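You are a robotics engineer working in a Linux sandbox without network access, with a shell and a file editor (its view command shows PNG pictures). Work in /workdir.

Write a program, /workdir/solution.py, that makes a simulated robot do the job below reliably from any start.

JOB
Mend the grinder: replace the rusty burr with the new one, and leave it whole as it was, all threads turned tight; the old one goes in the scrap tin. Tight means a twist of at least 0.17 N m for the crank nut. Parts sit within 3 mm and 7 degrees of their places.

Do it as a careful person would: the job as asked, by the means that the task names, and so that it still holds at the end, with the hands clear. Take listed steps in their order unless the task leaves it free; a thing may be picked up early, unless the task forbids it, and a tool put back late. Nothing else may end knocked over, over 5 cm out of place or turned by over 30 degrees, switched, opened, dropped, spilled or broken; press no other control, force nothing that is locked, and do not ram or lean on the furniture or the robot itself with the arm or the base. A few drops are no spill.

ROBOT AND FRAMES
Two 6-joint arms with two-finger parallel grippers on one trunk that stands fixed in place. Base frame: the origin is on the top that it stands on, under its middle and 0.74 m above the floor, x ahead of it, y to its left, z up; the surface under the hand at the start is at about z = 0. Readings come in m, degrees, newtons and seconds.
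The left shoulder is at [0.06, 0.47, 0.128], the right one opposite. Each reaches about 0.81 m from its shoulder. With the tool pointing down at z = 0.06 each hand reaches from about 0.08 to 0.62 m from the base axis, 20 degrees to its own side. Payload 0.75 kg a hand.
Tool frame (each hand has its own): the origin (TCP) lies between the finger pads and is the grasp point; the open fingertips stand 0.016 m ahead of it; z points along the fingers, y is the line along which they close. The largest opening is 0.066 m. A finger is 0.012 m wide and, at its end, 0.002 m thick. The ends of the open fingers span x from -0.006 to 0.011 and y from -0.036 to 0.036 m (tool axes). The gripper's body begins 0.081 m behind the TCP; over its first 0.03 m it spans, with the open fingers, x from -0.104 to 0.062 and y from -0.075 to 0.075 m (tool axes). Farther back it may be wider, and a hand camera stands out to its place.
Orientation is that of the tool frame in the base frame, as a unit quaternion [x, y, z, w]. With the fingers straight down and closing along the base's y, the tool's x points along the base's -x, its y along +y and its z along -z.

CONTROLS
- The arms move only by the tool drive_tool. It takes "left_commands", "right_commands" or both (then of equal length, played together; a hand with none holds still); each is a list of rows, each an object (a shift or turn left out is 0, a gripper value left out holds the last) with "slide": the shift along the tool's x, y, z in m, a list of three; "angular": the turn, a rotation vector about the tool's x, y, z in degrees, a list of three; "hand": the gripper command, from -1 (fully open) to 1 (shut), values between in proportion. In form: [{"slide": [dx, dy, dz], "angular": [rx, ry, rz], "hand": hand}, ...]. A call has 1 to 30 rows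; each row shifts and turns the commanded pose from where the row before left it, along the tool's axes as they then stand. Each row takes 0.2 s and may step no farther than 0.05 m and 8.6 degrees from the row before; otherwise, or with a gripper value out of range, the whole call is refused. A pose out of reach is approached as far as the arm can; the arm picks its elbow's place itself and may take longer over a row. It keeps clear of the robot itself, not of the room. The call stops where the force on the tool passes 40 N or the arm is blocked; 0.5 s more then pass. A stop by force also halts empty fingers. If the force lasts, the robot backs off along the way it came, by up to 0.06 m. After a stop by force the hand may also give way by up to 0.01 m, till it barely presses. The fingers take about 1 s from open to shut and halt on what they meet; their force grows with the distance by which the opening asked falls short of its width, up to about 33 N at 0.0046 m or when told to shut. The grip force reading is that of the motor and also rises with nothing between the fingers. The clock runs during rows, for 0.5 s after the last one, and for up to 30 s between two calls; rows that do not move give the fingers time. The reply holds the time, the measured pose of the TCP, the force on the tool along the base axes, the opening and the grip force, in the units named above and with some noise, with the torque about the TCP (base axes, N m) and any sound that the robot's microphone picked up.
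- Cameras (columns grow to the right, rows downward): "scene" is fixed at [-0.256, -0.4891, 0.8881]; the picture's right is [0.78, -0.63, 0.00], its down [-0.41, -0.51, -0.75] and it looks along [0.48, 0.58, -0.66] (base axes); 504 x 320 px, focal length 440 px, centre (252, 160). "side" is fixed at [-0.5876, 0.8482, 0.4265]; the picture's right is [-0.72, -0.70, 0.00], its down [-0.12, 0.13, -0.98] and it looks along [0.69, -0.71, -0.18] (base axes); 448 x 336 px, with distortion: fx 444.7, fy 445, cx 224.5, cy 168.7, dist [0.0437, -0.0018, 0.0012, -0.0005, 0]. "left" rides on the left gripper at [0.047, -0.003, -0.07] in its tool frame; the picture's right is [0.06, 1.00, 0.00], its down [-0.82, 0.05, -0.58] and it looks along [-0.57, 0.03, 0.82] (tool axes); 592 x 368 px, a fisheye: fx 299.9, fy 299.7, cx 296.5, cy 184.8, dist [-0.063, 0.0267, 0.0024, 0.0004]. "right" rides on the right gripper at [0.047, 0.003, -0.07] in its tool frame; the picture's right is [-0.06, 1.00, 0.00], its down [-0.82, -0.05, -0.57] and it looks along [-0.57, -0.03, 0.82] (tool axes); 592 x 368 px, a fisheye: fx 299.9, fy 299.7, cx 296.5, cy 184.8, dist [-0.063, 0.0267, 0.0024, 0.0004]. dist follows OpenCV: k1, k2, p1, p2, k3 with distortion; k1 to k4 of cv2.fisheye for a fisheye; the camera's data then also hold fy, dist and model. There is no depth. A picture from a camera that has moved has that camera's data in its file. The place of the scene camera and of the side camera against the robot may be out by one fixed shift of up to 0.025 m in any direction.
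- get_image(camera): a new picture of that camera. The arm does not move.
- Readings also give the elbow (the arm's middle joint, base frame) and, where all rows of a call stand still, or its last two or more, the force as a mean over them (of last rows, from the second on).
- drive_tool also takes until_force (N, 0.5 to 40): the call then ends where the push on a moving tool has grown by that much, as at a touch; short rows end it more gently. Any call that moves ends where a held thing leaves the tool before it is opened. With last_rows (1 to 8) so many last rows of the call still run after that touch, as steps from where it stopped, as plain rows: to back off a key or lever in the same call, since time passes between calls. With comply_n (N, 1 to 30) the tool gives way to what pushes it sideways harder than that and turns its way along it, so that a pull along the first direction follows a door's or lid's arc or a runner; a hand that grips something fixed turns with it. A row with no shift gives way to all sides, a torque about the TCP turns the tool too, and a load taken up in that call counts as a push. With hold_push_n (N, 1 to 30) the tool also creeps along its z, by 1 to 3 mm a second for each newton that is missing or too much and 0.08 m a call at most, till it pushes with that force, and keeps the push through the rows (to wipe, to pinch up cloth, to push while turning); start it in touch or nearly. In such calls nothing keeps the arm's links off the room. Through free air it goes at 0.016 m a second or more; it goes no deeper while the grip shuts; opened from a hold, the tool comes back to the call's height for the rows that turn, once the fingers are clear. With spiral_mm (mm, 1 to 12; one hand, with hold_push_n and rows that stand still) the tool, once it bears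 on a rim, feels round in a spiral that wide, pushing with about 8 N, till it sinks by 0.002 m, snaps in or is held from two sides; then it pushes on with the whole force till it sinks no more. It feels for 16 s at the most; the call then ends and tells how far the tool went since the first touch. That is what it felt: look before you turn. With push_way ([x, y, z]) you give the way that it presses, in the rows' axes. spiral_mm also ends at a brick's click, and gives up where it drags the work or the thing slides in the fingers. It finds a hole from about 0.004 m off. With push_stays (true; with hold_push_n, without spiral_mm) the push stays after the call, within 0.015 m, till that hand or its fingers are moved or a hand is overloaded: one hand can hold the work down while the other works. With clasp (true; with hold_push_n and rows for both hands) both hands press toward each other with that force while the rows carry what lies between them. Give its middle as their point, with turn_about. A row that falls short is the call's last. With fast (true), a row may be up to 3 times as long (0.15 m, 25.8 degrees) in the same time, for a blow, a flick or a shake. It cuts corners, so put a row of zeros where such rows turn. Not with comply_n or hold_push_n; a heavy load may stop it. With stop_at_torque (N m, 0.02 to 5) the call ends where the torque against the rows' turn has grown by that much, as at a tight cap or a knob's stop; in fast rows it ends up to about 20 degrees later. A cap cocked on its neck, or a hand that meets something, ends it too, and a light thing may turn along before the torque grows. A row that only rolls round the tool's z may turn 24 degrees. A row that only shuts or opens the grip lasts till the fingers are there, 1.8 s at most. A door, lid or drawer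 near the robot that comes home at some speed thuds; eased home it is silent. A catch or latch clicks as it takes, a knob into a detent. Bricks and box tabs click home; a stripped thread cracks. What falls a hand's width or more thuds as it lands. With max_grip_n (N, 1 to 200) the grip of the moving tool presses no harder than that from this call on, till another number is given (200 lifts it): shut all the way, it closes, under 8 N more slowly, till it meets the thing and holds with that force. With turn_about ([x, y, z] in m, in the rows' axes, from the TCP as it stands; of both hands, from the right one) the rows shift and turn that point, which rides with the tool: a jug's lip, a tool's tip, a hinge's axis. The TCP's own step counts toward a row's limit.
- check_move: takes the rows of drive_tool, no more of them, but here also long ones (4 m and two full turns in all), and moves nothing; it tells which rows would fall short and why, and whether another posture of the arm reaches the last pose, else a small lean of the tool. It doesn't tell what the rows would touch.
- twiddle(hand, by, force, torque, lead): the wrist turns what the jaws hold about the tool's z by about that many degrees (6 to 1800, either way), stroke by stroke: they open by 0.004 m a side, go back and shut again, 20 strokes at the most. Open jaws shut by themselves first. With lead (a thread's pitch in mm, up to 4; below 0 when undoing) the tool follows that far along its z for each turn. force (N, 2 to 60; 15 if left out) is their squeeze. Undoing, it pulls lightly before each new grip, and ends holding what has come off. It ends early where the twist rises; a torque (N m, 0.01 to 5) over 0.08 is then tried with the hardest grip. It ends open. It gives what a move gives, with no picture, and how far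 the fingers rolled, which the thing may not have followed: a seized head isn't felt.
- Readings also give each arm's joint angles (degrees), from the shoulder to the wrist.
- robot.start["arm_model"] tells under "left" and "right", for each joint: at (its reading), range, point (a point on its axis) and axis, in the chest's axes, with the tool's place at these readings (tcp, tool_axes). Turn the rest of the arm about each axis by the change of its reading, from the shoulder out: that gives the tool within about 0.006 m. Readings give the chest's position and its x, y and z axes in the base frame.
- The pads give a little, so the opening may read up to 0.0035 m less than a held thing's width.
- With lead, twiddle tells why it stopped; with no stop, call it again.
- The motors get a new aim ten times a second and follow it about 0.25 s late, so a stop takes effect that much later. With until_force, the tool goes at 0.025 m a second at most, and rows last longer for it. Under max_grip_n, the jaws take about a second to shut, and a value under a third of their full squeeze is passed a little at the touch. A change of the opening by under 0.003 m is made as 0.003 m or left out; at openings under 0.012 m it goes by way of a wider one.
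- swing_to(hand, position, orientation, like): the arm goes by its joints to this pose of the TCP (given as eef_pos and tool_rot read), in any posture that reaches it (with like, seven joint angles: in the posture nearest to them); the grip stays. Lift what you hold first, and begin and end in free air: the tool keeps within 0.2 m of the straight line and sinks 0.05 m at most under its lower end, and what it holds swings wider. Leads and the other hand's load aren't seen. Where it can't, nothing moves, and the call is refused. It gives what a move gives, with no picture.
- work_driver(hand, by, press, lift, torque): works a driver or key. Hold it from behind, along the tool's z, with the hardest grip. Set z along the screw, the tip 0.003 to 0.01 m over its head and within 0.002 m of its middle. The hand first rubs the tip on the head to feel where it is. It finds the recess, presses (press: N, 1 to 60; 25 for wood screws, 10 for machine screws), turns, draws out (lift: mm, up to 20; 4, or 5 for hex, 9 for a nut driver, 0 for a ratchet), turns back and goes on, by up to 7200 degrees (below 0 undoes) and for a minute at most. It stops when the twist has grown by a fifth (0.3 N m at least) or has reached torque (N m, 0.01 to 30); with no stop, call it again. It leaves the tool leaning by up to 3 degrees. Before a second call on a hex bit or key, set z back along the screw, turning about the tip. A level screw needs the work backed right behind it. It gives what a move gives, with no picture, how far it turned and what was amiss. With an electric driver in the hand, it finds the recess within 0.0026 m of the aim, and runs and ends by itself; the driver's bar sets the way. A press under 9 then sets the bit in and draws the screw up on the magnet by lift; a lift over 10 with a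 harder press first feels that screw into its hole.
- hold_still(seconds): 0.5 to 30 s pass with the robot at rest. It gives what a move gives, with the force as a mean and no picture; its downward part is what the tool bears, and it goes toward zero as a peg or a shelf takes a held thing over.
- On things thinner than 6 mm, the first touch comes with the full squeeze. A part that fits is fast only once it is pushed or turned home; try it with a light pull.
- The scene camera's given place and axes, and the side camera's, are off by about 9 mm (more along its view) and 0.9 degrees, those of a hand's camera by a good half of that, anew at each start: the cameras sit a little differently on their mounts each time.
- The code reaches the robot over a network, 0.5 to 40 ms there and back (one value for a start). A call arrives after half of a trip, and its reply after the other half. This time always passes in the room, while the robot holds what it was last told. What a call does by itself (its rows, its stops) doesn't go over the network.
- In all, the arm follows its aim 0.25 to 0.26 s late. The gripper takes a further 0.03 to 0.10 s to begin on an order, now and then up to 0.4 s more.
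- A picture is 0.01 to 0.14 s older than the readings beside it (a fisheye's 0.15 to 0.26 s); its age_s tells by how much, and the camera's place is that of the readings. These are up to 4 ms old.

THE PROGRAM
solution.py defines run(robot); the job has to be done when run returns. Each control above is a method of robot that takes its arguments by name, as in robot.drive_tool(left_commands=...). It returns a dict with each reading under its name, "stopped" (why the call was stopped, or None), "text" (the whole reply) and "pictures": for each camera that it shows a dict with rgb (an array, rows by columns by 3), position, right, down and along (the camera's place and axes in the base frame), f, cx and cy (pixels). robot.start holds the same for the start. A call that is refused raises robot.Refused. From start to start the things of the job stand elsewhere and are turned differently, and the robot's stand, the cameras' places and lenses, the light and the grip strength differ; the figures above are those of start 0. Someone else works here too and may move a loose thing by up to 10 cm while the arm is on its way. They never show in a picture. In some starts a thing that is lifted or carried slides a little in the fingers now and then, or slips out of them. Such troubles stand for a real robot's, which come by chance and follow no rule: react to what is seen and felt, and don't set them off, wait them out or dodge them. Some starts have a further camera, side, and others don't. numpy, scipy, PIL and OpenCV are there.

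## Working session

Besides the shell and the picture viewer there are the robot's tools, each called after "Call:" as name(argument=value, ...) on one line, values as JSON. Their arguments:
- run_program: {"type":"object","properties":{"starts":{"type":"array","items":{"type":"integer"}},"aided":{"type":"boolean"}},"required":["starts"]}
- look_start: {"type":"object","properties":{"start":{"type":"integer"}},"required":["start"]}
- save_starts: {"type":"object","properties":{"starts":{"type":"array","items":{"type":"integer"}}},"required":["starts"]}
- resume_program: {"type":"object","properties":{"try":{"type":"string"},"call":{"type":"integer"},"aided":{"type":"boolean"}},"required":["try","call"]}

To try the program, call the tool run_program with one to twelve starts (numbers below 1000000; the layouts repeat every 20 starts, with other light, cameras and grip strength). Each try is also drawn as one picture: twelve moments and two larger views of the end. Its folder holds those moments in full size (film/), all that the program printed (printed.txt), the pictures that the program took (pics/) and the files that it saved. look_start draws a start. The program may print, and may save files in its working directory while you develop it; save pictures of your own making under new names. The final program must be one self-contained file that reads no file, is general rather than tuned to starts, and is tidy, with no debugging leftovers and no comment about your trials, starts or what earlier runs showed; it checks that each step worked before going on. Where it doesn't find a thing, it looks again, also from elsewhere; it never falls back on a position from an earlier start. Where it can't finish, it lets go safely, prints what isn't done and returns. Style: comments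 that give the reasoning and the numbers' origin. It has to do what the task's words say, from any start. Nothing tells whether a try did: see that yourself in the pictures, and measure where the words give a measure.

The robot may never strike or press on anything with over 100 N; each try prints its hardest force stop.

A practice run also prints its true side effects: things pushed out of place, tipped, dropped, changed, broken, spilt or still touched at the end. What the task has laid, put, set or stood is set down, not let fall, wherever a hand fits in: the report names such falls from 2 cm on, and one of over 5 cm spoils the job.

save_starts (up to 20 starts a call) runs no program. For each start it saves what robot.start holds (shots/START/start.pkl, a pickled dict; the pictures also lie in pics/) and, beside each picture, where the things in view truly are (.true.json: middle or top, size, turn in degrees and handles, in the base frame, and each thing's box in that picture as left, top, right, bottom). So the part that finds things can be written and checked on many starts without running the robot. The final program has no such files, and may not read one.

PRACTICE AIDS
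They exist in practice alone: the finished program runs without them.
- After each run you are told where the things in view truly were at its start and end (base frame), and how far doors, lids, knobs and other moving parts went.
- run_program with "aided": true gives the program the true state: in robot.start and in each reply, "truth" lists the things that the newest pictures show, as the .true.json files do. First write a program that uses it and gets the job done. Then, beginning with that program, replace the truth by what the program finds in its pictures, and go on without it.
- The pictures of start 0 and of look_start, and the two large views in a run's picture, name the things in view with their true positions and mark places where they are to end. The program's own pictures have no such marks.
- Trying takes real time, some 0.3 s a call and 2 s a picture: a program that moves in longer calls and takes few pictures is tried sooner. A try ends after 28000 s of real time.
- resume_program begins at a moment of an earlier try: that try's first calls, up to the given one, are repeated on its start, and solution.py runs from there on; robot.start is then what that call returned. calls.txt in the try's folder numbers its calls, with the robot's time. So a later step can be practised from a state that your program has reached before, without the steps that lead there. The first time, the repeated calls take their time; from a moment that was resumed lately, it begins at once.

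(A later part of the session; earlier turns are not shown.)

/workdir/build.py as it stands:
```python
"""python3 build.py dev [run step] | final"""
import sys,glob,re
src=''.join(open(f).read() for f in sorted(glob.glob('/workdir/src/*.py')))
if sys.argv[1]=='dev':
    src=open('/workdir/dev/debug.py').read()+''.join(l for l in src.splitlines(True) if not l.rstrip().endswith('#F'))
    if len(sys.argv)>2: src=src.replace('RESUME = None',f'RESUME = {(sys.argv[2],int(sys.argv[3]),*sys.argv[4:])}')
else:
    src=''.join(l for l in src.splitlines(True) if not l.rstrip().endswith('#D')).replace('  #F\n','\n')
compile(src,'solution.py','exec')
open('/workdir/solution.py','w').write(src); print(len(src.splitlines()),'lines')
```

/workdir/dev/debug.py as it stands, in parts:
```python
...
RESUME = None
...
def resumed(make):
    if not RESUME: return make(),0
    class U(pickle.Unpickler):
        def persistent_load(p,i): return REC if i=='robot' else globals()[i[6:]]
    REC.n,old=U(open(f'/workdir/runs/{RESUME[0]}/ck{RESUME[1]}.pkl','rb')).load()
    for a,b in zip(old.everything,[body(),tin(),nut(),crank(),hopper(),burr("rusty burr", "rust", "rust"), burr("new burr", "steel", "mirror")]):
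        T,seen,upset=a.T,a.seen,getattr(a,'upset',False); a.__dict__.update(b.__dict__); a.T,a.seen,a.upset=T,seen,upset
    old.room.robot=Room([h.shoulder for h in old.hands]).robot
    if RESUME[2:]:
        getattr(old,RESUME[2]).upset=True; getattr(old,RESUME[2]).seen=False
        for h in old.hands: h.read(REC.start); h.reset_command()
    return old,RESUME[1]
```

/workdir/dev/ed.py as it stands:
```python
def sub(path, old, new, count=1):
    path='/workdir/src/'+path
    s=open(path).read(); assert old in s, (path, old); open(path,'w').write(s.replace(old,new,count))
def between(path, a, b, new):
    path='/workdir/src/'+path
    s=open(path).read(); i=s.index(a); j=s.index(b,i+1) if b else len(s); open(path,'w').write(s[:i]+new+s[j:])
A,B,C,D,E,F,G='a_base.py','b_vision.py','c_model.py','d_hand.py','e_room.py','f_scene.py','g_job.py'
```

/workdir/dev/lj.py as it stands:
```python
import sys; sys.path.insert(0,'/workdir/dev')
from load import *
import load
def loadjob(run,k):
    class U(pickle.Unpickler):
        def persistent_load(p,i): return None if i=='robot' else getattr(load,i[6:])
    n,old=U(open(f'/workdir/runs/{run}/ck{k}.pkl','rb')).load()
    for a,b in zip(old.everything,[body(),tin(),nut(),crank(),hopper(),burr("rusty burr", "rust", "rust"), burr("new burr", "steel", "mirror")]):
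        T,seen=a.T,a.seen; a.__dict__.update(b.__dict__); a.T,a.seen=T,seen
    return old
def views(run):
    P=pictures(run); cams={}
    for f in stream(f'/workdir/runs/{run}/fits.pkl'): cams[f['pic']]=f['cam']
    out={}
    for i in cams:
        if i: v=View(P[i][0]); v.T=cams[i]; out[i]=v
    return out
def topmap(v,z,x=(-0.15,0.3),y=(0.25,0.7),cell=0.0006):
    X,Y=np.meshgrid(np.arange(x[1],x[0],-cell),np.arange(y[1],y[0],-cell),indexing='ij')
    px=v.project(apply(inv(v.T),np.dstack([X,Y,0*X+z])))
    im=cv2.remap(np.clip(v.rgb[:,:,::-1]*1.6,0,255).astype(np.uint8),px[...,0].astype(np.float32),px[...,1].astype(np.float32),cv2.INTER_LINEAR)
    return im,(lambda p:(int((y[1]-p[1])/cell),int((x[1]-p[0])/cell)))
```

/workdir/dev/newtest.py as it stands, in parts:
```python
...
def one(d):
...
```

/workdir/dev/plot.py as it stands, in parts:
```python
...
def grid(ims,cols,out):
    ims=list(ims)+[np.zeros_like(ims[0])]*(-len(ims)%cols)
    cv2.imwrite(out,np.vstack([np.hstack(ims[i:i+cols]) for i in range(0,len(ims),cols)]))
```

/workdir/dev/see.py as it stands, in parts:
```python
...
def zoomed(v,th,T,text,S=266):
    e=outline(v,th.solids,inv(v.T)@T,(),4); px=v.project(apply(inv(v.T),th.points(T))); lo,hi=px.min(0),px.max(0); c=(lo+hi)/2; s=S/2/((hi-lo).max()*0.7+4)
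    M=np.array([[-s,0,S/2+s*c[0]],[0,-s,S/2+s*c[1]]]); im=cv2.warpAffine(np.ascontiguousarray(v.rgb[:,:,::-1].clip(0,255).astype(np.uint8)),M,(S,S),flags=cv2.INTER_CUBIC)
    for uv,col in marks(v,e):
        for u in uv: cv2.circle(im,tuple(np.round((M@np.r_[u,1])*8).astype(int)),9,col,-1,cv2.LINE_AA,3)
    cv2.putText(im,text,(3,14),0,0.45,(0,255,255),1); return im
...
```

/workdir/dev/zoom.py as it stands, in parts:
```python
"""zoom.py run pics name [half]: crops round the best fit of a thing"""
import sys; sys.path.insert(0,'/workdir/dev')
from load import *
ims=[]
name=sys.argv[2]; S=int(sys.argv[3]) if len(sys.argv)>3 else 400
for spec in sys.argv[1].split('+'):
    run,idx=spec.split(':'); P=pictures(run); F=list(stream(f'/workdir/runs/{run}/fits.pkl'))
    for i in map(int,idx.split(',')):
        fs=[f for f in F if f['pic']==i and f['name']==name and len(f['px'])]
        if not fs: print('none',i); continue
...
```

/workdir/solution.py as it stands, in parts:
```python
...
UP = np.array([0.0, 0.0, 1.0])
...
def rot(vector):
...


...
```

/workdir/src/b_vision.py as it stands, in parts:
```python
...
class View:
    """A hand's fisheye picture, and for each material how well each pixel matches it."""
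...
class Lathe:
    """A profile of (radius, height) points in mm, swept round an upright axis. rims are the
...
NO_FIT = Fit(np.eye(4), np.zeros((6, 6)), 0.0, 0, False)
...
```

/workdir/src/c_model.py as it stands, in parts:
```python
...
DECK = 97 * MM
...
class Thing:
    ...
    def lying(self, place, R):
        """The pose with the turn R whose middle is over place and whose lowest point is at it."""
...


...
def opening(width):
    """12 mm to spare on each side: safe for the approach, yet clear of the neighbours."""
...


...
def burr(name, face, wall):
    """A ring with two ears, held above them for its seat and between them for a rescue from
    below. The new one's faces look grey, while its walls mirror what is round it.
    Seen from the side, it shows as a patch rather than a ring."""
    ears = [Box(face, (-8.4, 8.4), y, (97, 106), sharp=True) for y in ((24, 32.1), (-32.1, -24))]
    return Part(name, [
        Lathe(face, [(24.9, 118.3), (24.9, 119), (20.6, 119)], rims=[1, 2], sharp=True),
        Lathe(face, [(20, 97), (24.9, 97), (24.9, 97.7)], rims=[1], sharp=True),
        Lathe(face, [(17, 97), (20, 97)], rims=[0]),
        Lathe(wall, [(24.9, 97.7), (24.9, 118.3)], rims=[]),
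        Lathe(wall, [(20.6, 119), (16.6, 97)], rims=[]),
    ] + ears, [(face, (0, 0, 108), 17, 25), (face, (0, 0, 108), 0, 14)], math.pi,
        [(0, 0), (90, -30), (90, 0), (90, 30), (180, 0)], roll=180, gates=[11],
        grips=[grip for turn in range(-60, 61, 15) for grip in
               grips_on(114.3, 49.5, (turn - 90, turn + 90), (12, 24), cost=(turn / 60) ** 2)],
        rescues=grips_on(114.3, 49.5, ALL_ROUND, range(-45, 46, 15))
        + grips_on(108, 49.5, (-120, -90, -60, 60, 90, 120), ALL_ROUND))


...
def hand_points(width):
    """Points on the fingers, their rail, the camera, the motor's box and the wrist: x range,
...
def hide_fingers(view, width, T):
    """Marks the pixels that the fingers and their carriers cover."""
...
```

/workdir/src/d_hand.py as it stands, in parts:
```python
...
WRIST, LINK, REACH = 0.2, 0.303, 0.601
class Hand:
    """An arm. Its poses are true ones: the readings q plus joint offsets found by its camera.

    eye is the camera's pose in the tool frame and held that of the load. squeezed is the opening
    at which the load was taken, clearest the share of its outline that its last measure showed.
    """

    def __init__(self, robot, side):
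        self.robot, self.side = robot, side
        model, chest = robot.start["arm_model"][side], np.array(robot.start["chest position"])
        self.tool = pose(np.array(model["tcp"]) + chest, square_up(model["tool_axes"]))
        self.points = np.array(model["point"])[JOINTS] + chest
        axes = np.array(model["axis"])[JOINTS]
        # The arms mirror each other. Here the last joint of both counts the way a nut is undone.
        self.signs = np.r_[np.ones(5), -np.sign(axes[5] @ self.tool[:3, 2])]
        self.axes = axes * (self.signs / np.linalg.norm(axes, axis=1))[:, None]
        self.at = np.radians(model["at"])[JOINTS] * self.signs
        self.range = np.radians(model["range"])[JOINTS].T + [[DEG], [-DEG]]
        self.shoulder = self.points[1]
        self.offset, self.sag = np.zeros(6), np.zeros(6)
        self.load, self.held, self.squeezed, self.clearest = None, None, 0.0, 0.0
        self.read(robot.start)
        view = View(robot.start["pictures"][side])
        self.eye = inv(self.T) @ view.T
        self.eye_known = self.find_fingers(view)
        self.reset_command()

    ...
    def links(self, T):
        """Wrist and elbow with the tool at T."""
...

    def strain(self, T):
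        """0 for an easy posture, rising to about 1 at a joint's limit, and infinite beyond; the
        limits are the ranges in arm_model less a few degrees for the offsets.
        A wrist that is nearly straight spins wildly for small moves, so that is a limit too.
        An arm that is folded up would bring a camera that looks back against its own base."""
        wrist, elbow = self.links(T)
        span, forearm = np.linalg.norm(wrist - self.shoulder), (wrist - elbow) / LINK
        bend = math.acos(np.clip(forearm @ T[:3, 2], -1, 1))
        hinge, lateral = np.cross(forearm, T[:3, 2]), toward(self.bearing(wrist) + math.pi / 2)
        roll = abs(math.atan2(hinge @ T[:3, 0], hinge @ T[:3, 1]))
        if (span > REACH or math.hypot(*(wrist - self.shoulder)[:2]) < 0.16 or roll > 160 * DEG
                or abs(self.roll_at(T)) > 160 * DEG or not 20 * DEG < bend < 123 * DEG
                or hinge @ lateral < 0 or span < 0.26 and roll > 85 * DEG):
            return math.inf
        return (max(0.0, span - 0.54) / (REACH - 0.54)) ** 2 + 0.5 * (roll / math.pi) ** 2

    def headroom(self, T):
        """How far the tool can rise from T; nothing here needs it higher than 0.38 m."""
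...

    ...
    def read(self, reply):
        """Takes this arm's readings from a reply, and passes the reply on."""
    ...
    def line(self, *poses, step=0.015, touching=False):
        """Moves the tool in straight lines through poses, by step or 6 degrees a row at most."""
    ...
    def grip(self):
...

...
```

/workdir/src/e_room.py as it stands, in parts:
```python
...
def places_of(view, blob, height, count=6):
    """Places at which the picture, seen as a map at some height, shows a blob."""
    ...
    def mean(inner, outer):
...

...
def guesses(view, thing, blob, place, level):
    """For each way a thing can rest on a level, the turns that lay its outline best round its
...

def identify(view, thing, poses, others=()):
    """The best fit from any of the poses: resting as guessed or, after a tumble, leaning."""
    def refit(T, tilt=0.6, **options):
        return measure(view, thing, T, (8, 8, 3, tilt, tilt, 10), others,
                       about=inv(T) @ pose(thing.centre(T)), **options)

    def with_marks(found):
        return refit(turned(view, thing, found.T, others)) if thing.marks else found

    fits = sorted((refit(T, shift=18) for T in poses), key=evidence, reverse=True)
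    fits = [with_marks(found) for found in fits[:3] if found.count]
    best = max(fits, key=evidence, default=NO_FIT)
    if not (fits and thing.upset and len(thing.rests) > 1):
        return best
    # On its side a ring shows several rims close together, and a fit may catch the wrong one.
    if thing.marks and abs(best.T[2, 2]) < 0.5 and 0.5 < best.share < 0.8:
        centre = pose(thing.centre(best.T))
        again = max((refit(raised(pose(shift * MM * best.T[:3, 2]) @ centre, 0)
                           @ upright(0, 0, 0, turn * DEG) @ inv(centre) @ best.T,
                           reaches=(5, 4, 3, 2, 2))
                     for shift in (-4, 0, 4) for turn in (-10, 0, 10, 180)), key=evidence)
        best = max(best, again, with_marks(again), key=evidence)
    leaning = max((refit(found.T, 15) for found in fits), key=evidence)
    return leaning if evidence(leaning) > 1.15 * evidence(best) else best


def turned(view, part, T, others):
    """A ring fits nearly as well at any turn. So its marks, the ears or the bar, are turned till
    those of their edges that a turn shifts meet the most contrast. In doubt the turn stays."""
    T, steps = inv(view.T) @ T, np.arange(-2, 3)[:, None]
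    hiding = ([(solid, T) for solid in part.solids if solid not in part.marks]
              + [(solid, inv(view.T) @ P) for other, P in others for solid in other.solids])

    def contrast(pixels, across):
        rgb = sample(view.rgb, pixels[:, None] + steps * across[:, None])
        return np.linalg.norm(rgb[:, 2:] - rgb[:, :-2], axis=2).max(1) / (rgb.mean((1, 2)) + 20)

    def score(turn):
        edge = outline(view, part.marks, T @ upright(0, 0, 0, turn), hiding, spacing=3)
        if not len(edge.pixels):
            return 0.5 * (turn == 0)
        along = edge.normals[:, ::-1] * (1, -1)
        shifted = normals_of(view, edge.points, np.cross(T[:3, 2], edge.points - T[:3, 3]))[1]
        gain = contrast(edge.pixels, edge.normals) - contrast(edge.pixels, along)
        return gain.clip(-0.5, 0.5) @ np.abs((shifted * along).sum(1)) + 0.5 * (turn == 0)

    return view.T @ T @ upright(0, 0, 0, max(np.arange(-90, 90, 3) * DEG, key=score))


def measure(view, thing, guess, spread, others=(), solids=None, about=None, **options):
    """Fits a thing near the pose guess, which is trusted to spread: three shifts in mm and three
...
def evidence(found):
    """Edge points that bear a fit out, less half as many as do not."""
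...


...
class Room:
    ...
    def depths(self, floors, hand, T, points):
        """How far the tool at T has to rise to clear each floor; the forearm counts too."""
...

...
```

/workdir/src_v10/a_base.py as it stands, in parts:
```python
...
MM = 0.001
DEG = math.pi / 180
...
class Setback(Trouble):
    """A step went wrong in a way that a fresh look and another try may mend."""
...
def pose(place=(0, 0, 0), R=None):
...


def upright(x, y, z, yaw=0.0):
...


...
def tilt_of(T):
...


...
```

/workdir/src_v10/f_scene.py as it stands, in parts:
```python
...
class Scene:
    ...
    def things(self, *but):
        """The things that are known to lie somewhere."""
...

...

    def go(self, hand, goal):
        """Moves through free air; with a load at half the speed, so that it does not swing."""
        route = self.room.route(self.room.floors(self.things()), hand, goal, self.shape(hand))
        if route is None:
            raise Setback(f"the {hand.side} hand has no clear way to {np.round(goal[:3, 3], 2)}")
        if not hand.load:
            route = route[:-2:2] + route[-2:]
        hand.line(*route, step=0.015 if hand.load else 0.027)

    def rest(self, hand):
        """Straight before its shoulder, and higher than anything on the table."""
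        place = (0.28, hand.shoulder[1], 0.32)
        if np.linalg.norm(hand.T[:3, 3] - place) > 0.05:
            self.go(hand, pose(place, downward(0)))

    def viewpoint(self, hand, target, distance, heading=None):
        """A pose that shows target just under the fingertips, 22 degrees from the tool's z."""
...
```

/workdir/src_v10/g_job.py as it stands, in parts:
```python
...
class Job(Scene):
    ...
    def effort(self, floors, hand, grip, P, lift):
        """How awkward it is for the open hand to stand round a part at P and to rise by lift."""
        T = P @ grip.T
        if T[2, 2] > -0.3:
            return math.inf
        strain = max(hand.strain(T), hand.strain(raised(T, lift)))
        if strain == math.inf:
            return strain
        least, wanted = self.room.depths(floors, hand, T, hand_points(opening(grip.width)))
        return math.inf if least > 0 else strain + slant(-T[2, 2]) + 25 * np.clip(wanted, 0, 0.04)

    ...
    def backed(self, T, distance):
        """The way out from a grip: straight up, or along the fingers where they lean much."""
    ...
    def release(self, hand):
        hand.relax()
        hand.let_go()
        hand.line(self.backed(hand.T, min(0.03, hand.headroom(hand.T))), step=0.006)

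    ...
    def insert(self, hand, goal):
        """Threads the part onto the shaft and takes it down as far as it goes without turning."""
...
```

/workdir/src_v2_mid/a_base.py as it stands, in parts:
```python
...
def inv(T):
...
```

```bash
cd /workdir && python3 - <<'E'
import sys; sys.path.insert(0,'dev')
from ed import *
between(E,'def identify(','def turned(','''def identify(view, thing, poses, others=()):
    """The best fit from any of the poses: resting as guessed or, after a tumble, leaning."""
    def refit(T, tilt=0.6, **options):
        return measure(view, thing, T, (8, 8, 3, tilt, tilt, 10), others,
                       about=inv(T) @ pose(thing.centre(T)), **options)

    fits = sorted((refit(T, shift=18) for T in poses), key=evidence, reverse=True)
    fits = [found for found in fits[:3] if found.count]
    if thing.marks and fits and abs(fits[0].T[2, 2]) < 0.5 and fits[0].share > 0.5:
        # On its side a ring shows several rims close together, and a fit may catch the wrong
        # one. So it is tried again a little along the ring's axis, swung, and end for end.
        T, centre = fits[0].T, thing.centre(fits[0].T)
        starts = [upright(*(centre + shift * MM * T[:3, 2]), turn * DEG) @ pose(-centre) @ T
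                  for shift in (-4, 0, 4) for turn in (-10, 0, 10, 180)]
        fits.append(max((refit(start, reaches=(5, 4, 3, 2, 2)) for start in starts), key=evidence))
    if thing.marks:
        fits = [refit(turned(view, thing, found.T, others)) for found in fits if found.count]
    best = max(fits, key=evidence, default=NO_FIT)
    if not (fits and thing.upset and len(thing.rests) > 1):
        return best
    leaning = max((refit(found.T, 15) for found in fits), key=evidence)
    return leaning if evidence(leaning) > 1.15 * evidence(best) else best


''')
sub(D,'''    def strain(self, T):''','''    def span(self, T):
        """How far the wrist is from the shoulder with the tool at T."""
        return np.linalg.norm(self.links(T)[0] - self.shoulder)

    def strain(self, T):''')
sub(D,"span, forearm = np.linalg.norm(wrist - self.shoulder), (wrist - elbow) / LINK","span, forearm = self.span(T), (wrist - elbow) / LINK")
sub(D,'''    at which the load was taken, clearest the share of its outline that its last measure showed.
''','''    at which the load was taken, clearest the share of its outline that its last measure showed.
    aloft is the pose at which its last way through free air ended.
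''')
sub(D,'''        self.eye = inv(self.T) @ view.T
''','''        self.eye, self.aloft = inv(self.T) @ view.T, self.T
''')
between(F,'    def go(self','    def rest(','''    def go(self, hand, goal):
        """Moves through free air; with a load at half the speed, so that it does not swing.
        A stretched arm cannot rise from among things, so it first goes back the way it came."""
        floors, shape = self.room.floors(self.things()), self.shape(hand)
        route = self.room.route(floors, hand, goal, shape)
        if route is None and hand.aloft[2, 3] > hand.T[2, 3]:
            hand.line(hand.aloft, step=0.007)
            route = self.room.route(floors, hand, goal, shape)
        if route is None:
            raise Setback(f"the {hand.side} hand has no clear way to {np.round(goal[:3, 3], 2)}")
        if not hand.load:
            route = route[:-2:2] + route[-2:]
        hand.line(*route, step=0.015 if hand.load else 0.027)
        hand.aloft = goal

''')
sub(G,'''        least, wanted = self.room.depths(floors, hand, T, hand_points(opening(grip.width)))
''','''        # In an arm that is stretched out low, with the elbow bent by under 30 degrees, the
        # joints' friction can read as a push of 40 N and stop it. That is the last resort.
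        strain += 12 * (T[2, 3] < DECK and hand.span(T) > 2 * LINK * math.cos(15 * DEG))
        least, wanted = self.room.depths(floors, hand, T, hand_points(opening(grip.width)))
''')
sub(G,"self.backed(hand.T, min(0.03, hand.headroom(hand.T)))","self.backed(hand.T, np.clip(hand.headroom(hand.T), 0, 0.03))")
E
python3 dev/newtest.py; for n in new rusty hopper; do echo $n; python3 dev/tumbletest.py $n; done
```

```text
near {'ok': 12, 'miss': 2} far {'ok': 10, 'miss': 3, 'wrong': 3, 'flip': 1} time 1.8 share 0.786
new
tilt 0-25 near {} far {}
tilt 25-140 near {'ok': 8, 'miss': 2} far {'ok': 16, 'miss': 3, 'tilt': 1, 'false': 2}
tilt 140-181 near {'ok': 13, 'miss': 2} far {'ok': 8, 'false': 1}
time 5.813316800764629
rusty
tilt 0-25 near {'ok': 4} far {'ok': 4}
tilt 25-140 near {'ok': 2} far {'ok': 2}
tilt 140-181 near {'ok': 11} far {'ok': 5}
time 3.030002440725054
hopper
tilt 0-25 near {'ok': 12} far {'ok': 4}
tilt 25-140 near {'ok': 1, 'miss': 1} far {'ok': 1}
tilt 140-181 near {'miss': 1, 'ok': 13} far {'ok': 8, 'miss': 1}
time 2.1061763876960393
```

```bash
cd /workdir && mv src src_new && cp -r src_v10 src && for n in rusty hopper; do echo before $n; python3 dev/tumbletest.py $n; done; rm -r src && mv src_new src && head -40 dev/spottest.py && head -30 dev/weightest.py && head -30 dev/mounttest.py
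```

```text
before rusty
tilt 0-25 near {'ok': 4} far {'ok': 4}
tilt 25-140 near {'ok': 2} far {'ok': 2}
tilt 140-181 near {'ok': 11} far {'ok': 5}
time 2.367270597389766
before hopper
tilt 0-25 near {'ok': 12} far {'ok': 4}
tilt 25-140 near {'ok': 1, 'miss': 1} far {'ok': 1}
tilt 140-181 near {'miss': 1, 'ok': 13} far {'ok': 8, 'miss': 1}
time 2.024015489078703
"""false and true sightings of each loose thing in all pictures of some runs"""
import sys,time; sys.path.insert(0,'/workdir/dev')
from load import *
from multiprocessing import Pool
cv2.setNumThreads(1)
say=lambda *a:None
import load; load.say=say
def loadjob(run,k):
    class U(pickle.Unpickler):
        def persistent_load(p,i): return None if i=='robot' else getattr(load,i[6:])
    n,old=U(open(f'/workdir/runs/{run}/ck{k}.pkl','rb')).load()
    for a,b in zip(old.everything,[body(),tin(),nut(),crank(),hopper(),burr("rusty burr", "rust", "rust"), burr("new burr", "steel", "mirror")]):
        T,seen=a.T,a.seen; a.__dict__.update(b.__dict__); a.T,a.seen=T,seen
    return old
def one(run):
    job=loadjob(run,1); P=pictures(run); cams={}
    for f in stream(f'/workdir/runs/{run}/fits.pkl'): cams[f['pic']]=f['cam']
    out=[]
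    for i in sorted(cams)[:int(sys.argv[3])]:
        if i==0: continue
        v=View(P[i][0]); v.T=cams[i]; h=job.hands[P[i][1]=='right']; hide_fingers(v,P[i][2][P[i][1]+'_gripper_width'],inv(h.eye))
        for th in [t for t in job.everything if t.name in sys.argv[2].split(',')]:
            keep=th.T; th.T=None; f=job.sighting(v,th); th.T=keep
            t=[t for t in P[i][3] if t['name']==NAMES.get(th.name,th.name)]
            c=np.array(t[0].get('centre',t[0].get('top'))) if t else None
            if f.count:
                ok=c is not None and np.linalg.norm((th.centre(f.T)-c)[:2])<0.03
                out.append(f"{run} {i} {th.name} {'ok ' if ok else 'FALSE'} {th.centre(f.T)} tilt {tilt_of(f.T)/DEG:.0f} yaw {yaw_of(f.T)/DEG:.0f}/{t[0]['yaw']+90 if t else 0} {f.share:.2f}/{f.count} d {np.linalg.norm(v.T[:3,3]-th.centre(f.T)):.2f} ev {evidence(f):.0f}")
            elif c is not None and c[2]<0.06 and v.shows(v.project(apply(inv(v.T),c))[None],15)[0]: out.append(f"{run} {i} {th.name} missed d {np.linalg.norm(v.T[:3,3]-c):.2f}")
    return out
if __name__=='__main__':
    for o in Pool(2).map(one,[r.split('/')[-1] for r in sorted(glob.glob('/workdir/runs/'+sys.argv[1]))],1): print('\n'.join(o))
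import sys; sys.path.insert(0,'/workdir/dev')
from lj import *
import load,time
load.say=lambda *a:None
S=pickle.load(open('/workdir/dev/weighset.pkl','rb'))
jobs={}
def setup(s):
    key=s['run'],s['k']
    if key not in jobs:
        try: jobs[key]=loadjob(*key)
        except Exception: jobs[key]=None
    job=jobs[key]
    if job is None: return None
    hand=job.hands[s['side']=='right']; part=[t for t in job.everything if t.name==s['name']][0]
    for h in job.hands: h.load=None
    hand.read(s['reply']); T=s['cam']@inv(hand.eye); hand.offset=np.zeros(6); hand.offset=hand.ik(T,hand.q)-hand.q
    hand.load=part; hand.clearest=s['clearest']
    v=View(s['picture']); v.T=s['cam']; hide_fingers(v,hand.width,inv(hand.eye))
    return job,hand,part,v
if __name__=='__main__':
  part_i=int(sys.argv[1]); R={}
  for s in S[part_i::2]:
    x=setup(s)
    if not x: continue
    job,hand,part,v=x; ref=s['cam']@s['T']; pad=hand.T@pose(PAD)
    for case,(sl,sw) in enumerate([(0,0),(4,0),(10,0),(15,0),(0,12),(3,-20)]):
        if case and (s['pic']+case)%3: continue
        prior=s['cam']@s['guess'] if case==0 else raised(pad@pose(R=rot([0,sw*DEG,0]))@inv(pad)@ref,sl*MM)
        hand.held=inv(hand.T)@prior; hand.clearest=s['clearest']; t=time.time()
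        ok=job.weigh(hand,v); new=hand.T@hand.held
import sys; sys.path.insert(0,'/workdir/dev')
from lj import *
import load,weightest
load.say=lambda *a:None
S=pickle.load(open('/workdir/dev/mountset.pkl','rb'))
R={}
for s in S:
    if s['name'] not in sys.argv[1].split(',') or not s['truth']: continue
    x=weightest.setup(s)
    if not x: continue
    job,hand,part,v=x; hand.load=None
    if s['k']==9 and s['name']!='crank nut' and s['pic']>75 and s['run']=='031_start41': continue
    ok=job.spot_mounted(v,part); e=mmdeg(job.misfit(part)); t=s['truth'][0]
    yaw=wrap((t.get('yaw',0)+90)*DEG-yaw_of(job.body.T),part.period)/DEG if part.period else 0
    R.setdefault((part.name,s['k']),[]).append(np.r_[e[:5],e[5]-yaw,s['was'][:5],s['was'][5]-yaw])
    if len(sys.argv)>2: print(s['run'],s['pic'],s['k'],ok,job.lies(part),e,round(yaw,1),'was',s['was'])
for k in sorted(R):
    r=np.array(R[k]); print(k,len(r),'rms',np.sqrt((r**2).mean(0)),'\n      max',np.abs(r).max(0))
```

```bash
cd /workdir && cat > dev/uptest.py <<'E'
import sys,time; sys.path.insert(0,'/workdir/dev')
from see import *
D=[d for d in pickle.load(open('/workdir/dev/tumbleset.pkl','rb')) if 'new' in d['name'] and d['tilt']>140]
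J=loadjob('036_start103',1); th=J.new; th.upset=True; th.T=None
def one(d):
    v=View(d['pic']); v.T=d['cam']; hide_fingers(v,d['width'],inv(d['eye'])); eye=v.T[:3,3]
    best=NO_FIT; t0=time.time()
    for blob in th.blobs:
        if best.sure and best.share>0.8: break
        for p in places_of(v,blob,blob.centre[2]-th.foot):
            if np.linalg.norm((p-d['c'])[:2])<0.06:
                f=identify(v,th,list(guesses(v,th,blob,p,0)))
                if f.sure and evidence(f)>1.15*evidence(best)*best.sure or not best.sure and evidence(f)>evidence(best): best=f
    f=best; off=180-tilt_of(f.T)/DEG
    res='miss' if not f.sure else 'ok' if off<15 else 'flip' if off>165 else 'wrong'
    dist=np.linalg.norm(eye-d['c'])
    return res,dist,time.time()-t0,zoomed(v,th,f.T if f.count else th.lying(d['c']*(1,1,0),np.eye(3)),f"{d['i']} {res} {f.share:.2f}/{f.count} {off:.0f}",200),f.share
R=Pool(2).map(one,D,1)
print('near',dict(Counter(r[0] for r in R if r[1]<0.25)),'far',dict(Counter(r[0] for r in R if r[1]>=0.25)),'time %.1f'%np.mean([r[2] for r in R]),'share %.3f'%np.mean([r[4] for r in R if r[1]<0.25]))
grid([r[3] for r in R],8,'/workdir/v/a.png')
E
mv src src_new && cp -r src_v10 src && python3 dev/uptest.py; rm -r src && mv src_new src; python3 dev/uptest.py
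```

```text
near {'ok': 17, 'miss': 1} far {'ok': 5, 'miss': 1} time 1.5 share 0.790
near {'ok': 15, 'miss': 3} far {'ok': 6} time 2.0 share 0.736
```

View /workdir/v/a.png

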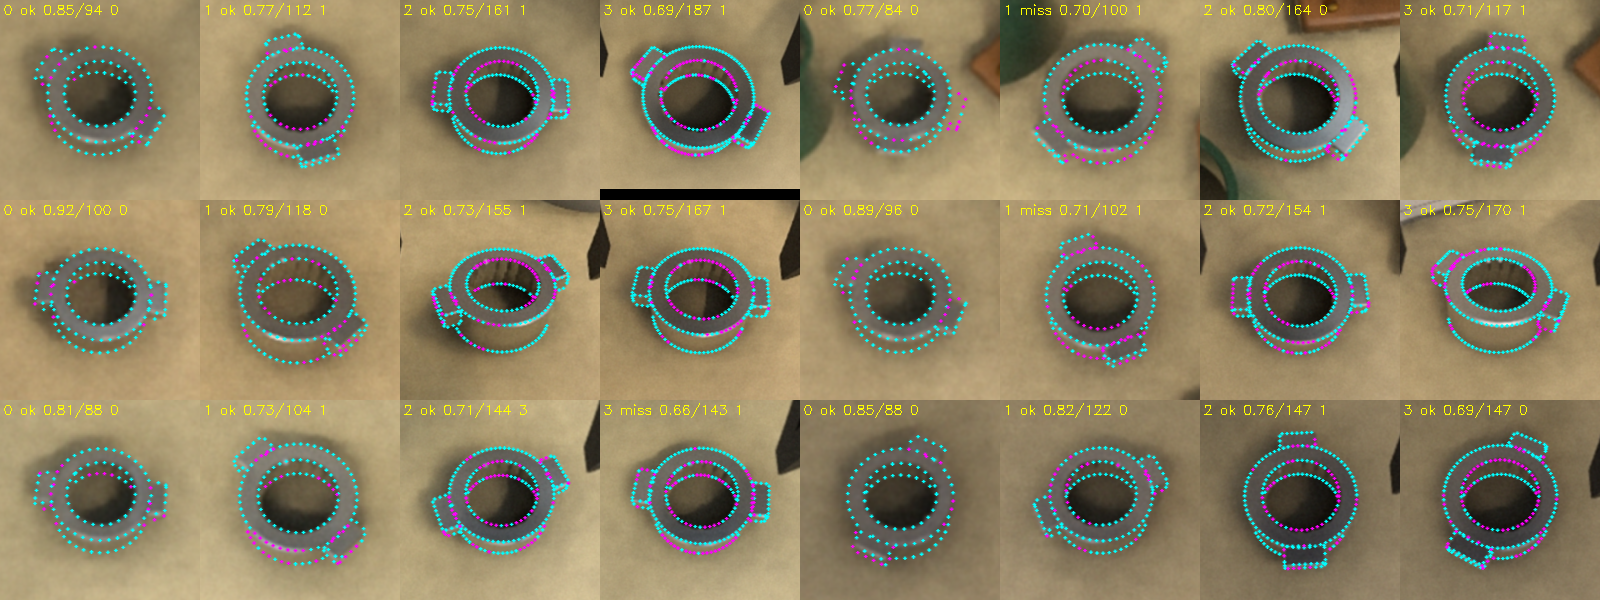

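```bash
cd /workdir && for r in 15.8 16.2 16.6; do python3 - <<E
import re
p='/workdir/src/c_model.py'; s=open(p).read()
s=re.sub(r'Lathe\(face, \[\([0-9.]+, 97\), \(20, 97\)\]','Lathe(face, [($r, 97), (20, 97)]',s); open(p,'w').write(s)
E
echo r=$r; python3 dev/uptest.py; python3 dev/newtest.py; done
```

```text
r=15.8
near {'ok': 15, 'miss': 3} far {'ok': 4, 'miss': 2} time 2.1 share 0.735
near {'ok': 12, 'miss': 2} far {'ok': 10, 'miss': 5, 'flip': 2} time 1.8 share 0.786
r=16.2
near {'miss': 6, 'ok': 12} far {'ok': 4, 'miss': 2} time 2.2 share 0.718
near {'ok': 12, 'miss': 2} far {'ok': 11, 'wrong': 2, 'flip': 2, 'miss': 2} time 1.9 share 0.792
r=16.6
near {'miss': 7, 'ok': 11} far {'ok': 6} time 2.3 share 0.707
near {'ok': 12, 'miss': 2} far {'ok': 10, 'wrong': 1, 'flip': 2, 'miss': 4} time 1.8 share 0.782
```

```bash
cd /workdir && cp src_v10/c_model.py src/c_model.py && python3 - <<'E'
import sys; sys.path.insert(0,'dev')
from ed import *
sub(C,"Lathe(wall, [(20.6, 119), (16.6, 97)], rims=[]),","Lathe(wall, [(20.6, 119), (16.6, 97)], rims=[1] if wall == \"mirror\" else []),")
E
python3 dev/uptest.py; python3 dev/newtest.py; python3 dev/tumbletest.py new v
```

```text
near {'ok': 17, 'miss': 1} far {'ok': 5, 'miss': 1} time 1.6 share 0.791
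near {'ok': 12, 'miss': 2} far {'ok': 10, 'miss': 4, 'wrong': 2, 'flip': 1} time 1.8 share 0.777
tilt 0-25 near {} far {}
tilt 25-140 near {'ok': 8, 'miss': 2} far {'ok': 14, 'miss': 5, 'tilt': 2, 'false': 1}
tilt 140-181 near {'ok': 15} far {'ok': 7, 'false': 2}
time 5.130025923252106
023_start5 0 t180 d0.30 -> false 90 err 226 0.74/31
023_start5 1 t180 d0.22 -> false 14 err 375 0.72/34
036_start103 41 t90 d0.31 -> miss 0 err 133 0.00/0
036_start103 47 t90 d0.45 -> miss 0 err 133 0.00/0
036_start103 50 t90 d0.46 -> tilt 4 err 13 0.76/47
036_start103 51 t90 d0.16 -> miss 0 err 133 0.00/0
036_start103 52 t90 d0.66 -> miss 0 err 133 0.00/0
043_start153 322 t90 d0.31 -> miss 0 err 376 0.00/0
043_start153 344 t90 d0.45 -> tilt 180 err 24 0.73/37
043_start153 351 t90 d0.41 -> miss 0 err 376 0.00/0
043_start153 363 t90 d0.44 -> false 92 err 154 0.85/22
043_start153 376 t90 d0.18 -> miss 0 err 376 0.00/0
```

```bash
cd /workdir && python3 - <<'E'
s=open('dev/debug.py').read()
if 'RESUME[3:]' not in s:
    s=s.replace('''    return old,RESUME[1]
''','''    for h in old.hands: h.aloft=h.T
    if RESUME[3:]: exec(RESUME[3],globals(),{'job':old})
    return old,RESUME[1]
''')
    open('dev/debug.py','w').write(s)
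E
cat > /tmp/hook.txt <<'E'
for t,x,y,a in ((job.hopper,0.401,-0.097,-36),(job.crank,0.127,-0.248,-38),(job.nut,0.133,-0.138,0)): t.T=t.lying(np.array([x,y,0]),rot(a*DEG*UP))
E
python3 build.py dev 044_start153 5 new "$(cat /tmp/hook.txt)"; grep -n "^RESUME" solution.py
```

```text
2339 lines
5:RESUME = ('044_start153', 5, 'new', 'for t,x,y,a in ((job.hopper,0.401,-0.097,-36),(job.crank,0.127,-0.248,-38),(job.nut,0.133,-0.138,0)): t.T=t.lying(np.array([x,y,0]),rot(a*DEG*UP))')
```

Call:
resume_program(try="043_start153", call=270, aided=true)

```text
start 153: the program ran to its end; ended at 1489 s after 576 calls; force stops 0; side effects: none; picture: runs/047_start153/film.png
truly, at the start (base frame, m): new burr middle [0.354, 0.114, 0.011], turned 16.0 degrees; grinder hopper middle [0.245, 0.0, 0.138], turned -90.0 degrees; grinder crank middle [0.245, -0.042, 0.189], turned -90.0 degrees; crank nut middle [0.245, 0.0, 0.188], turned -90.0 degrees; rusty burr middle [0.245, 0.0, 0.108], turned -90.0 degrees; scrap tin top [0.298, -0.256, 0.004], turned -54.0 degrees; scrap tin middle [0.298, -0.256, 0.013], turned -54.0 degrees; grinder drawer middle [0.227, 0.0, 0.028], slid to 0.0 (shut 0.0, open 0.065); leaflet middle [0.587, -0.075, 0.133], turned -93.0 degrees
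truly, at the end (base frame, m): new burr middle [0.245, 0.0, 0.108], turned -90.0 degrees; grinder hopper middle [0.245, 0.0, 0.138], turned -90.0 degrees; grinder crank middle [0.245, -0.042, 0.189], turned -91.0 degrees; crank nut middle [0.245, 0.0, 0.189], turned -16.0 degrees; rusty burr middle [0.301, -0.257, 0.015], turned -118.0 degrees; scrap tin top [0.298, -0.256, 0.004], turned -54.0 degrees; scrap tin middle [0.298, -0.256, 0.013], turned -54.0 degrees
truly, parts that move: grinder drawer slides from 0 (shut) to 65 (open) mm: 0 at the start, 0 to 0 on the way, 0 at the end
Trying again: the new burr is not where it was.
Trying again: the new burr is not where it was.
Trying again: the new burr is not where it was.
Trying again: the new burr does not lie as it did.
Trying again: the new burr does not lie as it did.
Trying again: the new burr is not where it was.
Trying again: the hopper does not go on.
The grinder is mended; its crank nut is turned to 0.28 N m.
```

```bash
cd /workdir && grep -v "blob\|creep\|calibrate" runs/047_start153/out.txt | head -120 | cut -c1-170
```

```text
[238 p0 444s] ===== seat the new burr
[238 p0 444s] checkpoint 5 call 238
[241 p1 451s]     known new burr 0.39 74
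[244 p2 461s]     known new burr 0.43 58
[244 p2 461s]   note new burr at [365.5 102.5  23.6] yaw 107.6 tilt 93.0 | truth@244 [361. 106.  25.] yaw 121.0 tilt 90
[247 p3 466s]     known new burr 0.69 98
[247 p3 466s]   note new burr at [365.4 102.8  23.3] yaw 108.1 tilt 89.9 | truth@247 [361. 106.  25.] yaw 121.0 tilt 90
[247 p3 466s] plan new burr seat right 7.57 turn 15 lean 45 table 0
[251 p4 485s] parking new burr [ 0.41 -0.38  0.01] -46 2.46 2.46
[255 p5 492s]     known new burr 0.38 54
[255 p5 492s] SETBACK the new burr is not where it was
[261 p6 512s]     known new burr 0.34 30
[261 p6 512s]   note new burr at [364.9 103.2  23.4] yaw 107.6 tilt 89.5 | truth@261 [361. 106.  25.] yaw 121.0 tilt 90
[261 p6 512s] plan new burr seat right 8.71 turn 15 lean 45 table 0
[264 p7 526s] parking new burr [ 0.41 -0.38  0.01] -46 2.46 2.46
[268 p8 534s]     known new burr 0.36 52
[268 p8 534s] SETBACK the new burr is not where it was
[274 p9 552s]     known new burr 0.36 31
[274 p9 552s]   note new burr at [365.2 103.7  23.2] yaw 108.7 tilt 89.2 | truth@274 [361. 106.  25.] yaw 121.0 tilt 90
[274 p9 552s] plan new burr seat right 7.74 turn 0 lean 30 table 0
[277 p10 562s] parking new burr [ 0.41 -0.38  0.01] -46 1.92 1.92
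[281 p11 570s]     known new burr 0.38 55
[281 p11 570s] SETBACK the new burr is not where it was
[287 p12 585s]     known new burr 0.32 30
[287 p12 585s]   note new burr at [364.6 103.   23.2] yaw 104.2 tilt 89.7 | truth@287 [361. 106.  25.] yaw 121.0 tilt 90
[287 p12 585s] plan new burr seat right 10.44 turn 15 lean 45 table 0
[290 p13 599s] parking new burr [ 0.41 -0.38  0.01] -46 2.46 2.46
[294 p14 606s]     known new burr 0.35 44
[294 p14 606s]   note new burr at [172.4 428.6  16.3] yaw 105.1 tilt 10.1 | truth@294 [361. 106.  25.] yaw 121.0 tilt 90
[294 p14 606s] SETBACK the new burr does not lie as it did
[302 p15 634s]     known new burr 0.17 21
[307 p16 652s]     known new burr 0.21 20
[311 p17 666s]     known new burr 0.24 20
[314 p18 676s]     known new burr 0.52 40
[317 p19 686s]     known new burr 0.2 14
[317 p19 686s]   note new burr at [196.3  26.7 141.6] yaw 101.2 tilt 100.0 | truth@317 [361. 106.  25.] yaw 121.0 tilt 90
[320 p20 694s]     known new burr 0.46 72
[323 p21 705s]     known new burr 0.0 0
[326 p22 711s]     known new burr 0.0 0
[329 p23 721s]     known new burr 0.57 17
[332 p24 733s]     known new burr 0.45 43
[332 p24 733s]   note new burr at [521.  117.6  27. ] yaw -131.0 tilt 90.3 | truth@332 [361. 106.  25.] yaw 121.0 tilt 90
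[335 p25 744s]     known new burr 0.37 52
[338 p26 758s]     known new burr 0.0 0
[341 p27 766s]     known new burr 0.6 27
[341 p27 766s]   note new burr at [365.1 103.8  25.2] yaw 81.3 tilt 90.0 | truth@341 [361. 106.  25.] yaw 121.0 tilt 90
[344 p28 774s]     known new burr 0.78 109
[344 p28 774s]   note new burr at [365.5 102.8  23.2] yaw 108.3 tilt 89.7 | truth@344 [361. 106.  25.] yaw 121.0 tilt 90
[344 p28 774s] plan new burr seat right 11.56 turn 15 lean 45 table 0
[348 p29 790s] parking new burr [ 0.41 -0.38  0.01] -46 2.46 2.46
[352 p30 798s]     known new burr 0.42 56
[352 p30 798s]   note new burr at [368.8  95.9  30. ] yaw 55.1 tilt 103.4 | truth@352 [361. 106.  25.] yaw 121.0 tilt 90
[352 p30 798s] SETBACK the new burr does not lie as it did
[358 p31 810s]     known new burr 0.47 58
[358 p31 810s]   note new burr at [363.7 103.8  23.3] yaw 107.3 tilt 89.8 | truth@358 [361. 106.  25.] yaw 121.0 tilt 90
[358 p31 810s] plan new burr seat right 12.7 turn 15 lean 45 table 0
[361 p32 830s] parking new burr [ 0.41 -0.38  0.01] -46 2.46 2.46
[365 p33 837s]     known new burr 0.34 50
[365 p33 837s]   note new burr at [363.  102.8  23.4] yaw 108.0 tilt 89.3 | truth@365 [361. 106.  25.] yaw 121.0 tilt 90
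[368 p34 850s]     known new burr 0.49 97
[368 p34 850s] SETBACK the new burr is not where it was
[374 p35 870s]     known new burr 0.83 80
[374 p35 870s]   note new burr at [364.8 103.6  23.4] yaw 108.3 tilt 89.3 | truth@374 [361. 106.  25.] yaw 121.0 tilt 90
[374 p35 870s] plan new burr seat left 16.32 turn 171 lean 89 table 90
[378 p36 885s] parking new burr [0.33 0.16 0.02] -19 9.54 9.57
[382 p37 892s]     known new burr 0.81 73
[382 p37 892s]   note new burr at [365.5 102.9  23.4] yaw 111.0 tilt 89.3 | truth@382 [361. 106.  25.] yaw 121.0 tilt 90
[385 p38 896s]     known new burr 0.77 88
[385 p38 896s]   note new burr at [364.9 102.4  23. ] yaw 104.6 tilt 90.0 | truth@385 [361. 106.  25.] yaw 121.0 tilt 90
[388 p38 912s]   at grip [ 0.49 -0.46  0.75 -0.13  0.21  0.19]
[393 p39 916s]   weigh new burr [ 0.23  0.01  0.39  0.22 -0.34 -2.42] 0.82 81
[397 p40 925s]   weigh new burr [-0.11 -0.2   0.17  0.48 -0.88  0.24] 0.95 90
[410 p40 936s]   down [ 1.64 -0.53 -1.94  0.09 -0.94 -0.08] [ 1.8 -0.8 11.3]
[416 p41 942s]     known new burr 0.79 64
[416 p41 942s]   note new burr at [330.  161.   23.3] yaw -126.5 tilt 89.5 | truth@416 [324. 165.  25.] yaw 250.0 tilt 90
[416 p41 942s] plan new burr seat left 7.93 turn 15 lean 30 table 0
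[419 p42 960s] parking new burr [0.25 0.18 0.01] 33 1.28 1.28
[423 p43 968s]     known new burr 0.87 130
[423 p43 968s]   note new burr at [329.3 164.8  23.6] yaw -120.1 tilt 89.7 | truth@423 [324. 165.  25.] yaw 250.0 tilt 90
[426 p44 972s]     known new burr 0.88 187
[426 p44 972s]   note new burr at [330.  164.3  23.5] yaw -119.5 tilt 88.7 | truth@426 [324. 165.  25.] yaw 250.0 tilt 90
[430 p44 976s]   at grip [ 0.41 -0.7  -0.81 -0.13 -0.05  0.03]
[434 p45 981s]   weigh new burr [-0.39  0.07  2.17  0.48 -3.84 -0.23] 0.75 151
[438 p46 992s]   weigh new burr [-0.06 -0.04  0.24  0.43  0.41  1.12] 0.79 174
[449 p46 1001s]   down [-0.4  -0.85 -1.09 -0.39  0.03 -0.08] [ 0.1  3.  11. ]
[455 p47 1010s]     known new burr 0.8 139
[455 p47 1010s]   note new burr at [250.6 177.3   9.6] yaw 17.5 tilt 0.0 | truth@455 [245. 182.  11.] yaw 19.0 tilt 0
[455 p47 1010s] plan new burr seat left 0.23 turn -90 lean 12 seat 0
[459 p48 1015s]     known new burr 0.87 138
[459 p48 1015s]   note new burr at [250.8 176.5  10.5] yaw 18.5 tilt 0.0 | truth@459 [245. 182.  11.] yaw 19.0 tilt 0
[462 p49 1018s]     known new burr 0.73 171
[462 p49 1018s]   note new burr at [250.3 177.5  10.1] yaw 17.9 tilt 0.0 | truth@462 [245. 182.  11.] yaw 19.0 tilt 0
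[465 p49 1024s]   at grip [-0.14 -0.49  0.06 -0.   -0.14 -0.07]
[470 p50 1029s]   weigh new burr [-0.18  0.23  0.1  -0.26  1.33 -0.67] 0.76 214
[476 p51 1045s]   weigh new burr [ 0.71 -0.09  1.63  1.19  0.59  2.72] 0.82 212
[476 p51 1045s]   over gate [-0.71 -0.06 20.13  0.76  0.55 -2.82] at [244.9  -2.2 128.1] yaw -3.6 tilt 0.9 | truth@476 [244.   0. 128.] yaw -3.0 tilt 1
[498 p51 1062s]   home [ 0.02 -0.93  0.84 -1.21 -0.42  0.52] at [246.   -3.8 108.9] yaw -0.3 tilt 1.3 | truth@498 [246.  -1. 108.] yaw 0.0 tilt 1
[504 p52 1068s]   mounted new burr [ 0.04  0.27 -0.37 -1.01  0.49  1.66] 0.79 at [245.9  -1.9 107.6] yaw 0.9 tilt 1.1 | truth@504 [245.   0. 108.] yaw 0.0 tilt 0
[504 p52 1068s] ===== put the hopper back
[504 p52 1068s] checkpoint 6 call 504
[508 p53 1080s]     known hopper 0.89 195
[508 p53 1080s]   note hopper at [414.  -89.9  29.6] yaw -46.3 tilt 0.0 | truth@508 [414. -86.  31.] yaw -45.0 tilt 0
[508 p53 1080s] plan hopper seat right 0.37 turn 90 lean 12 seat 0
[512 p54 1085s]     known hopper 0.91 229
[512 p54 1085s]   note hopper at [414.4 -89.6  29.8] yaw -45.4 tilt 0.0 | truth@512 [414. -86.  31.] yaw -45.0 tilt 0
[515 p55 1088s]     known hopper 0.84 271
[515 p55 1088s]   note hopper at [413.2 -89.7  29.8] yaw -45.7 tilt 0.0 | truth@515 [414. -86.  31.] yaw -45.0 tilt 0
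[519 p55 1093s]   at grip [ 0.48 -0.55  0.19 -0.06 -0.26 -0.09]
[524 p56 1098s]   weigh hopper [-0.58 -0.05  0.23  0.16 -0.35 -0.2 ] 0.85 262
[530 p57 1111s]   weigh hopper [-0.02 -0.07  0.03 -0.32  0.05  0.16] 0.83 259
[530 p57 1111s]   over gate [-1.83 -0.33 69.55  0.11  0.2   0.21] at [243.9  -2.6 207.6] yaw -0.6 tilt 0.2 | truth@530 [243.   0. 207.] yaw 0.0 tilt 0
[554 p57 1131s] SETBACK the hopper does not go on
[559 p58 1137s]   weigh hopper [-0.   -0.   -0.03  0.11  0.25  0.02] 0.82 252
[563 p59 1142s]   weigh hopper [ 0.02  0.01 -0.   -0.06 -0.02 -0.06] 0.82 256
[563 p59 1142s]   over gate [ 1.04  0.46 66.48 -0.6  -0.02  0.13] at [246.9  -2.2 204.5] yaw -0.7 tilt 0.6 | truth@563 [246.   0. 204.] yaw 0.0 tilt 1
[580 p59 1156s]     peck 0.5500000000000002 0.9526279441628824 0.0
[591 p59 1165s]     peck -1.1 1.3471114790620885e-16 0.0
[624 p59 1191s]   home [ 0.2   0.93  0.5   1.96 -1.15 -0.05] at [245.5  -0.5 138.5] yaw -0.8 tilt 2.3 | truth@624 [245.   1. 138.] yaw 0.0 tilt 1
[630 p60 1197s]   mounted hopper [ 0.3   0.84 -0.7   0.81 -0.01 -0.19] 0.92 at [246.1  -1.9 137.3] yaw -1.0 tilt 0.8 | truth@630 [245.   0. 138.] yaw 0.0 tilt 0
[630 p60 1197s] ===== put the crank back
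```

```bash
cd /workdir && python3 dev/zoom.py 047_start153:2,3,5,6,8,9,11,14,30,31,33,34 "new burr" 266
```

```text
(no output)
```

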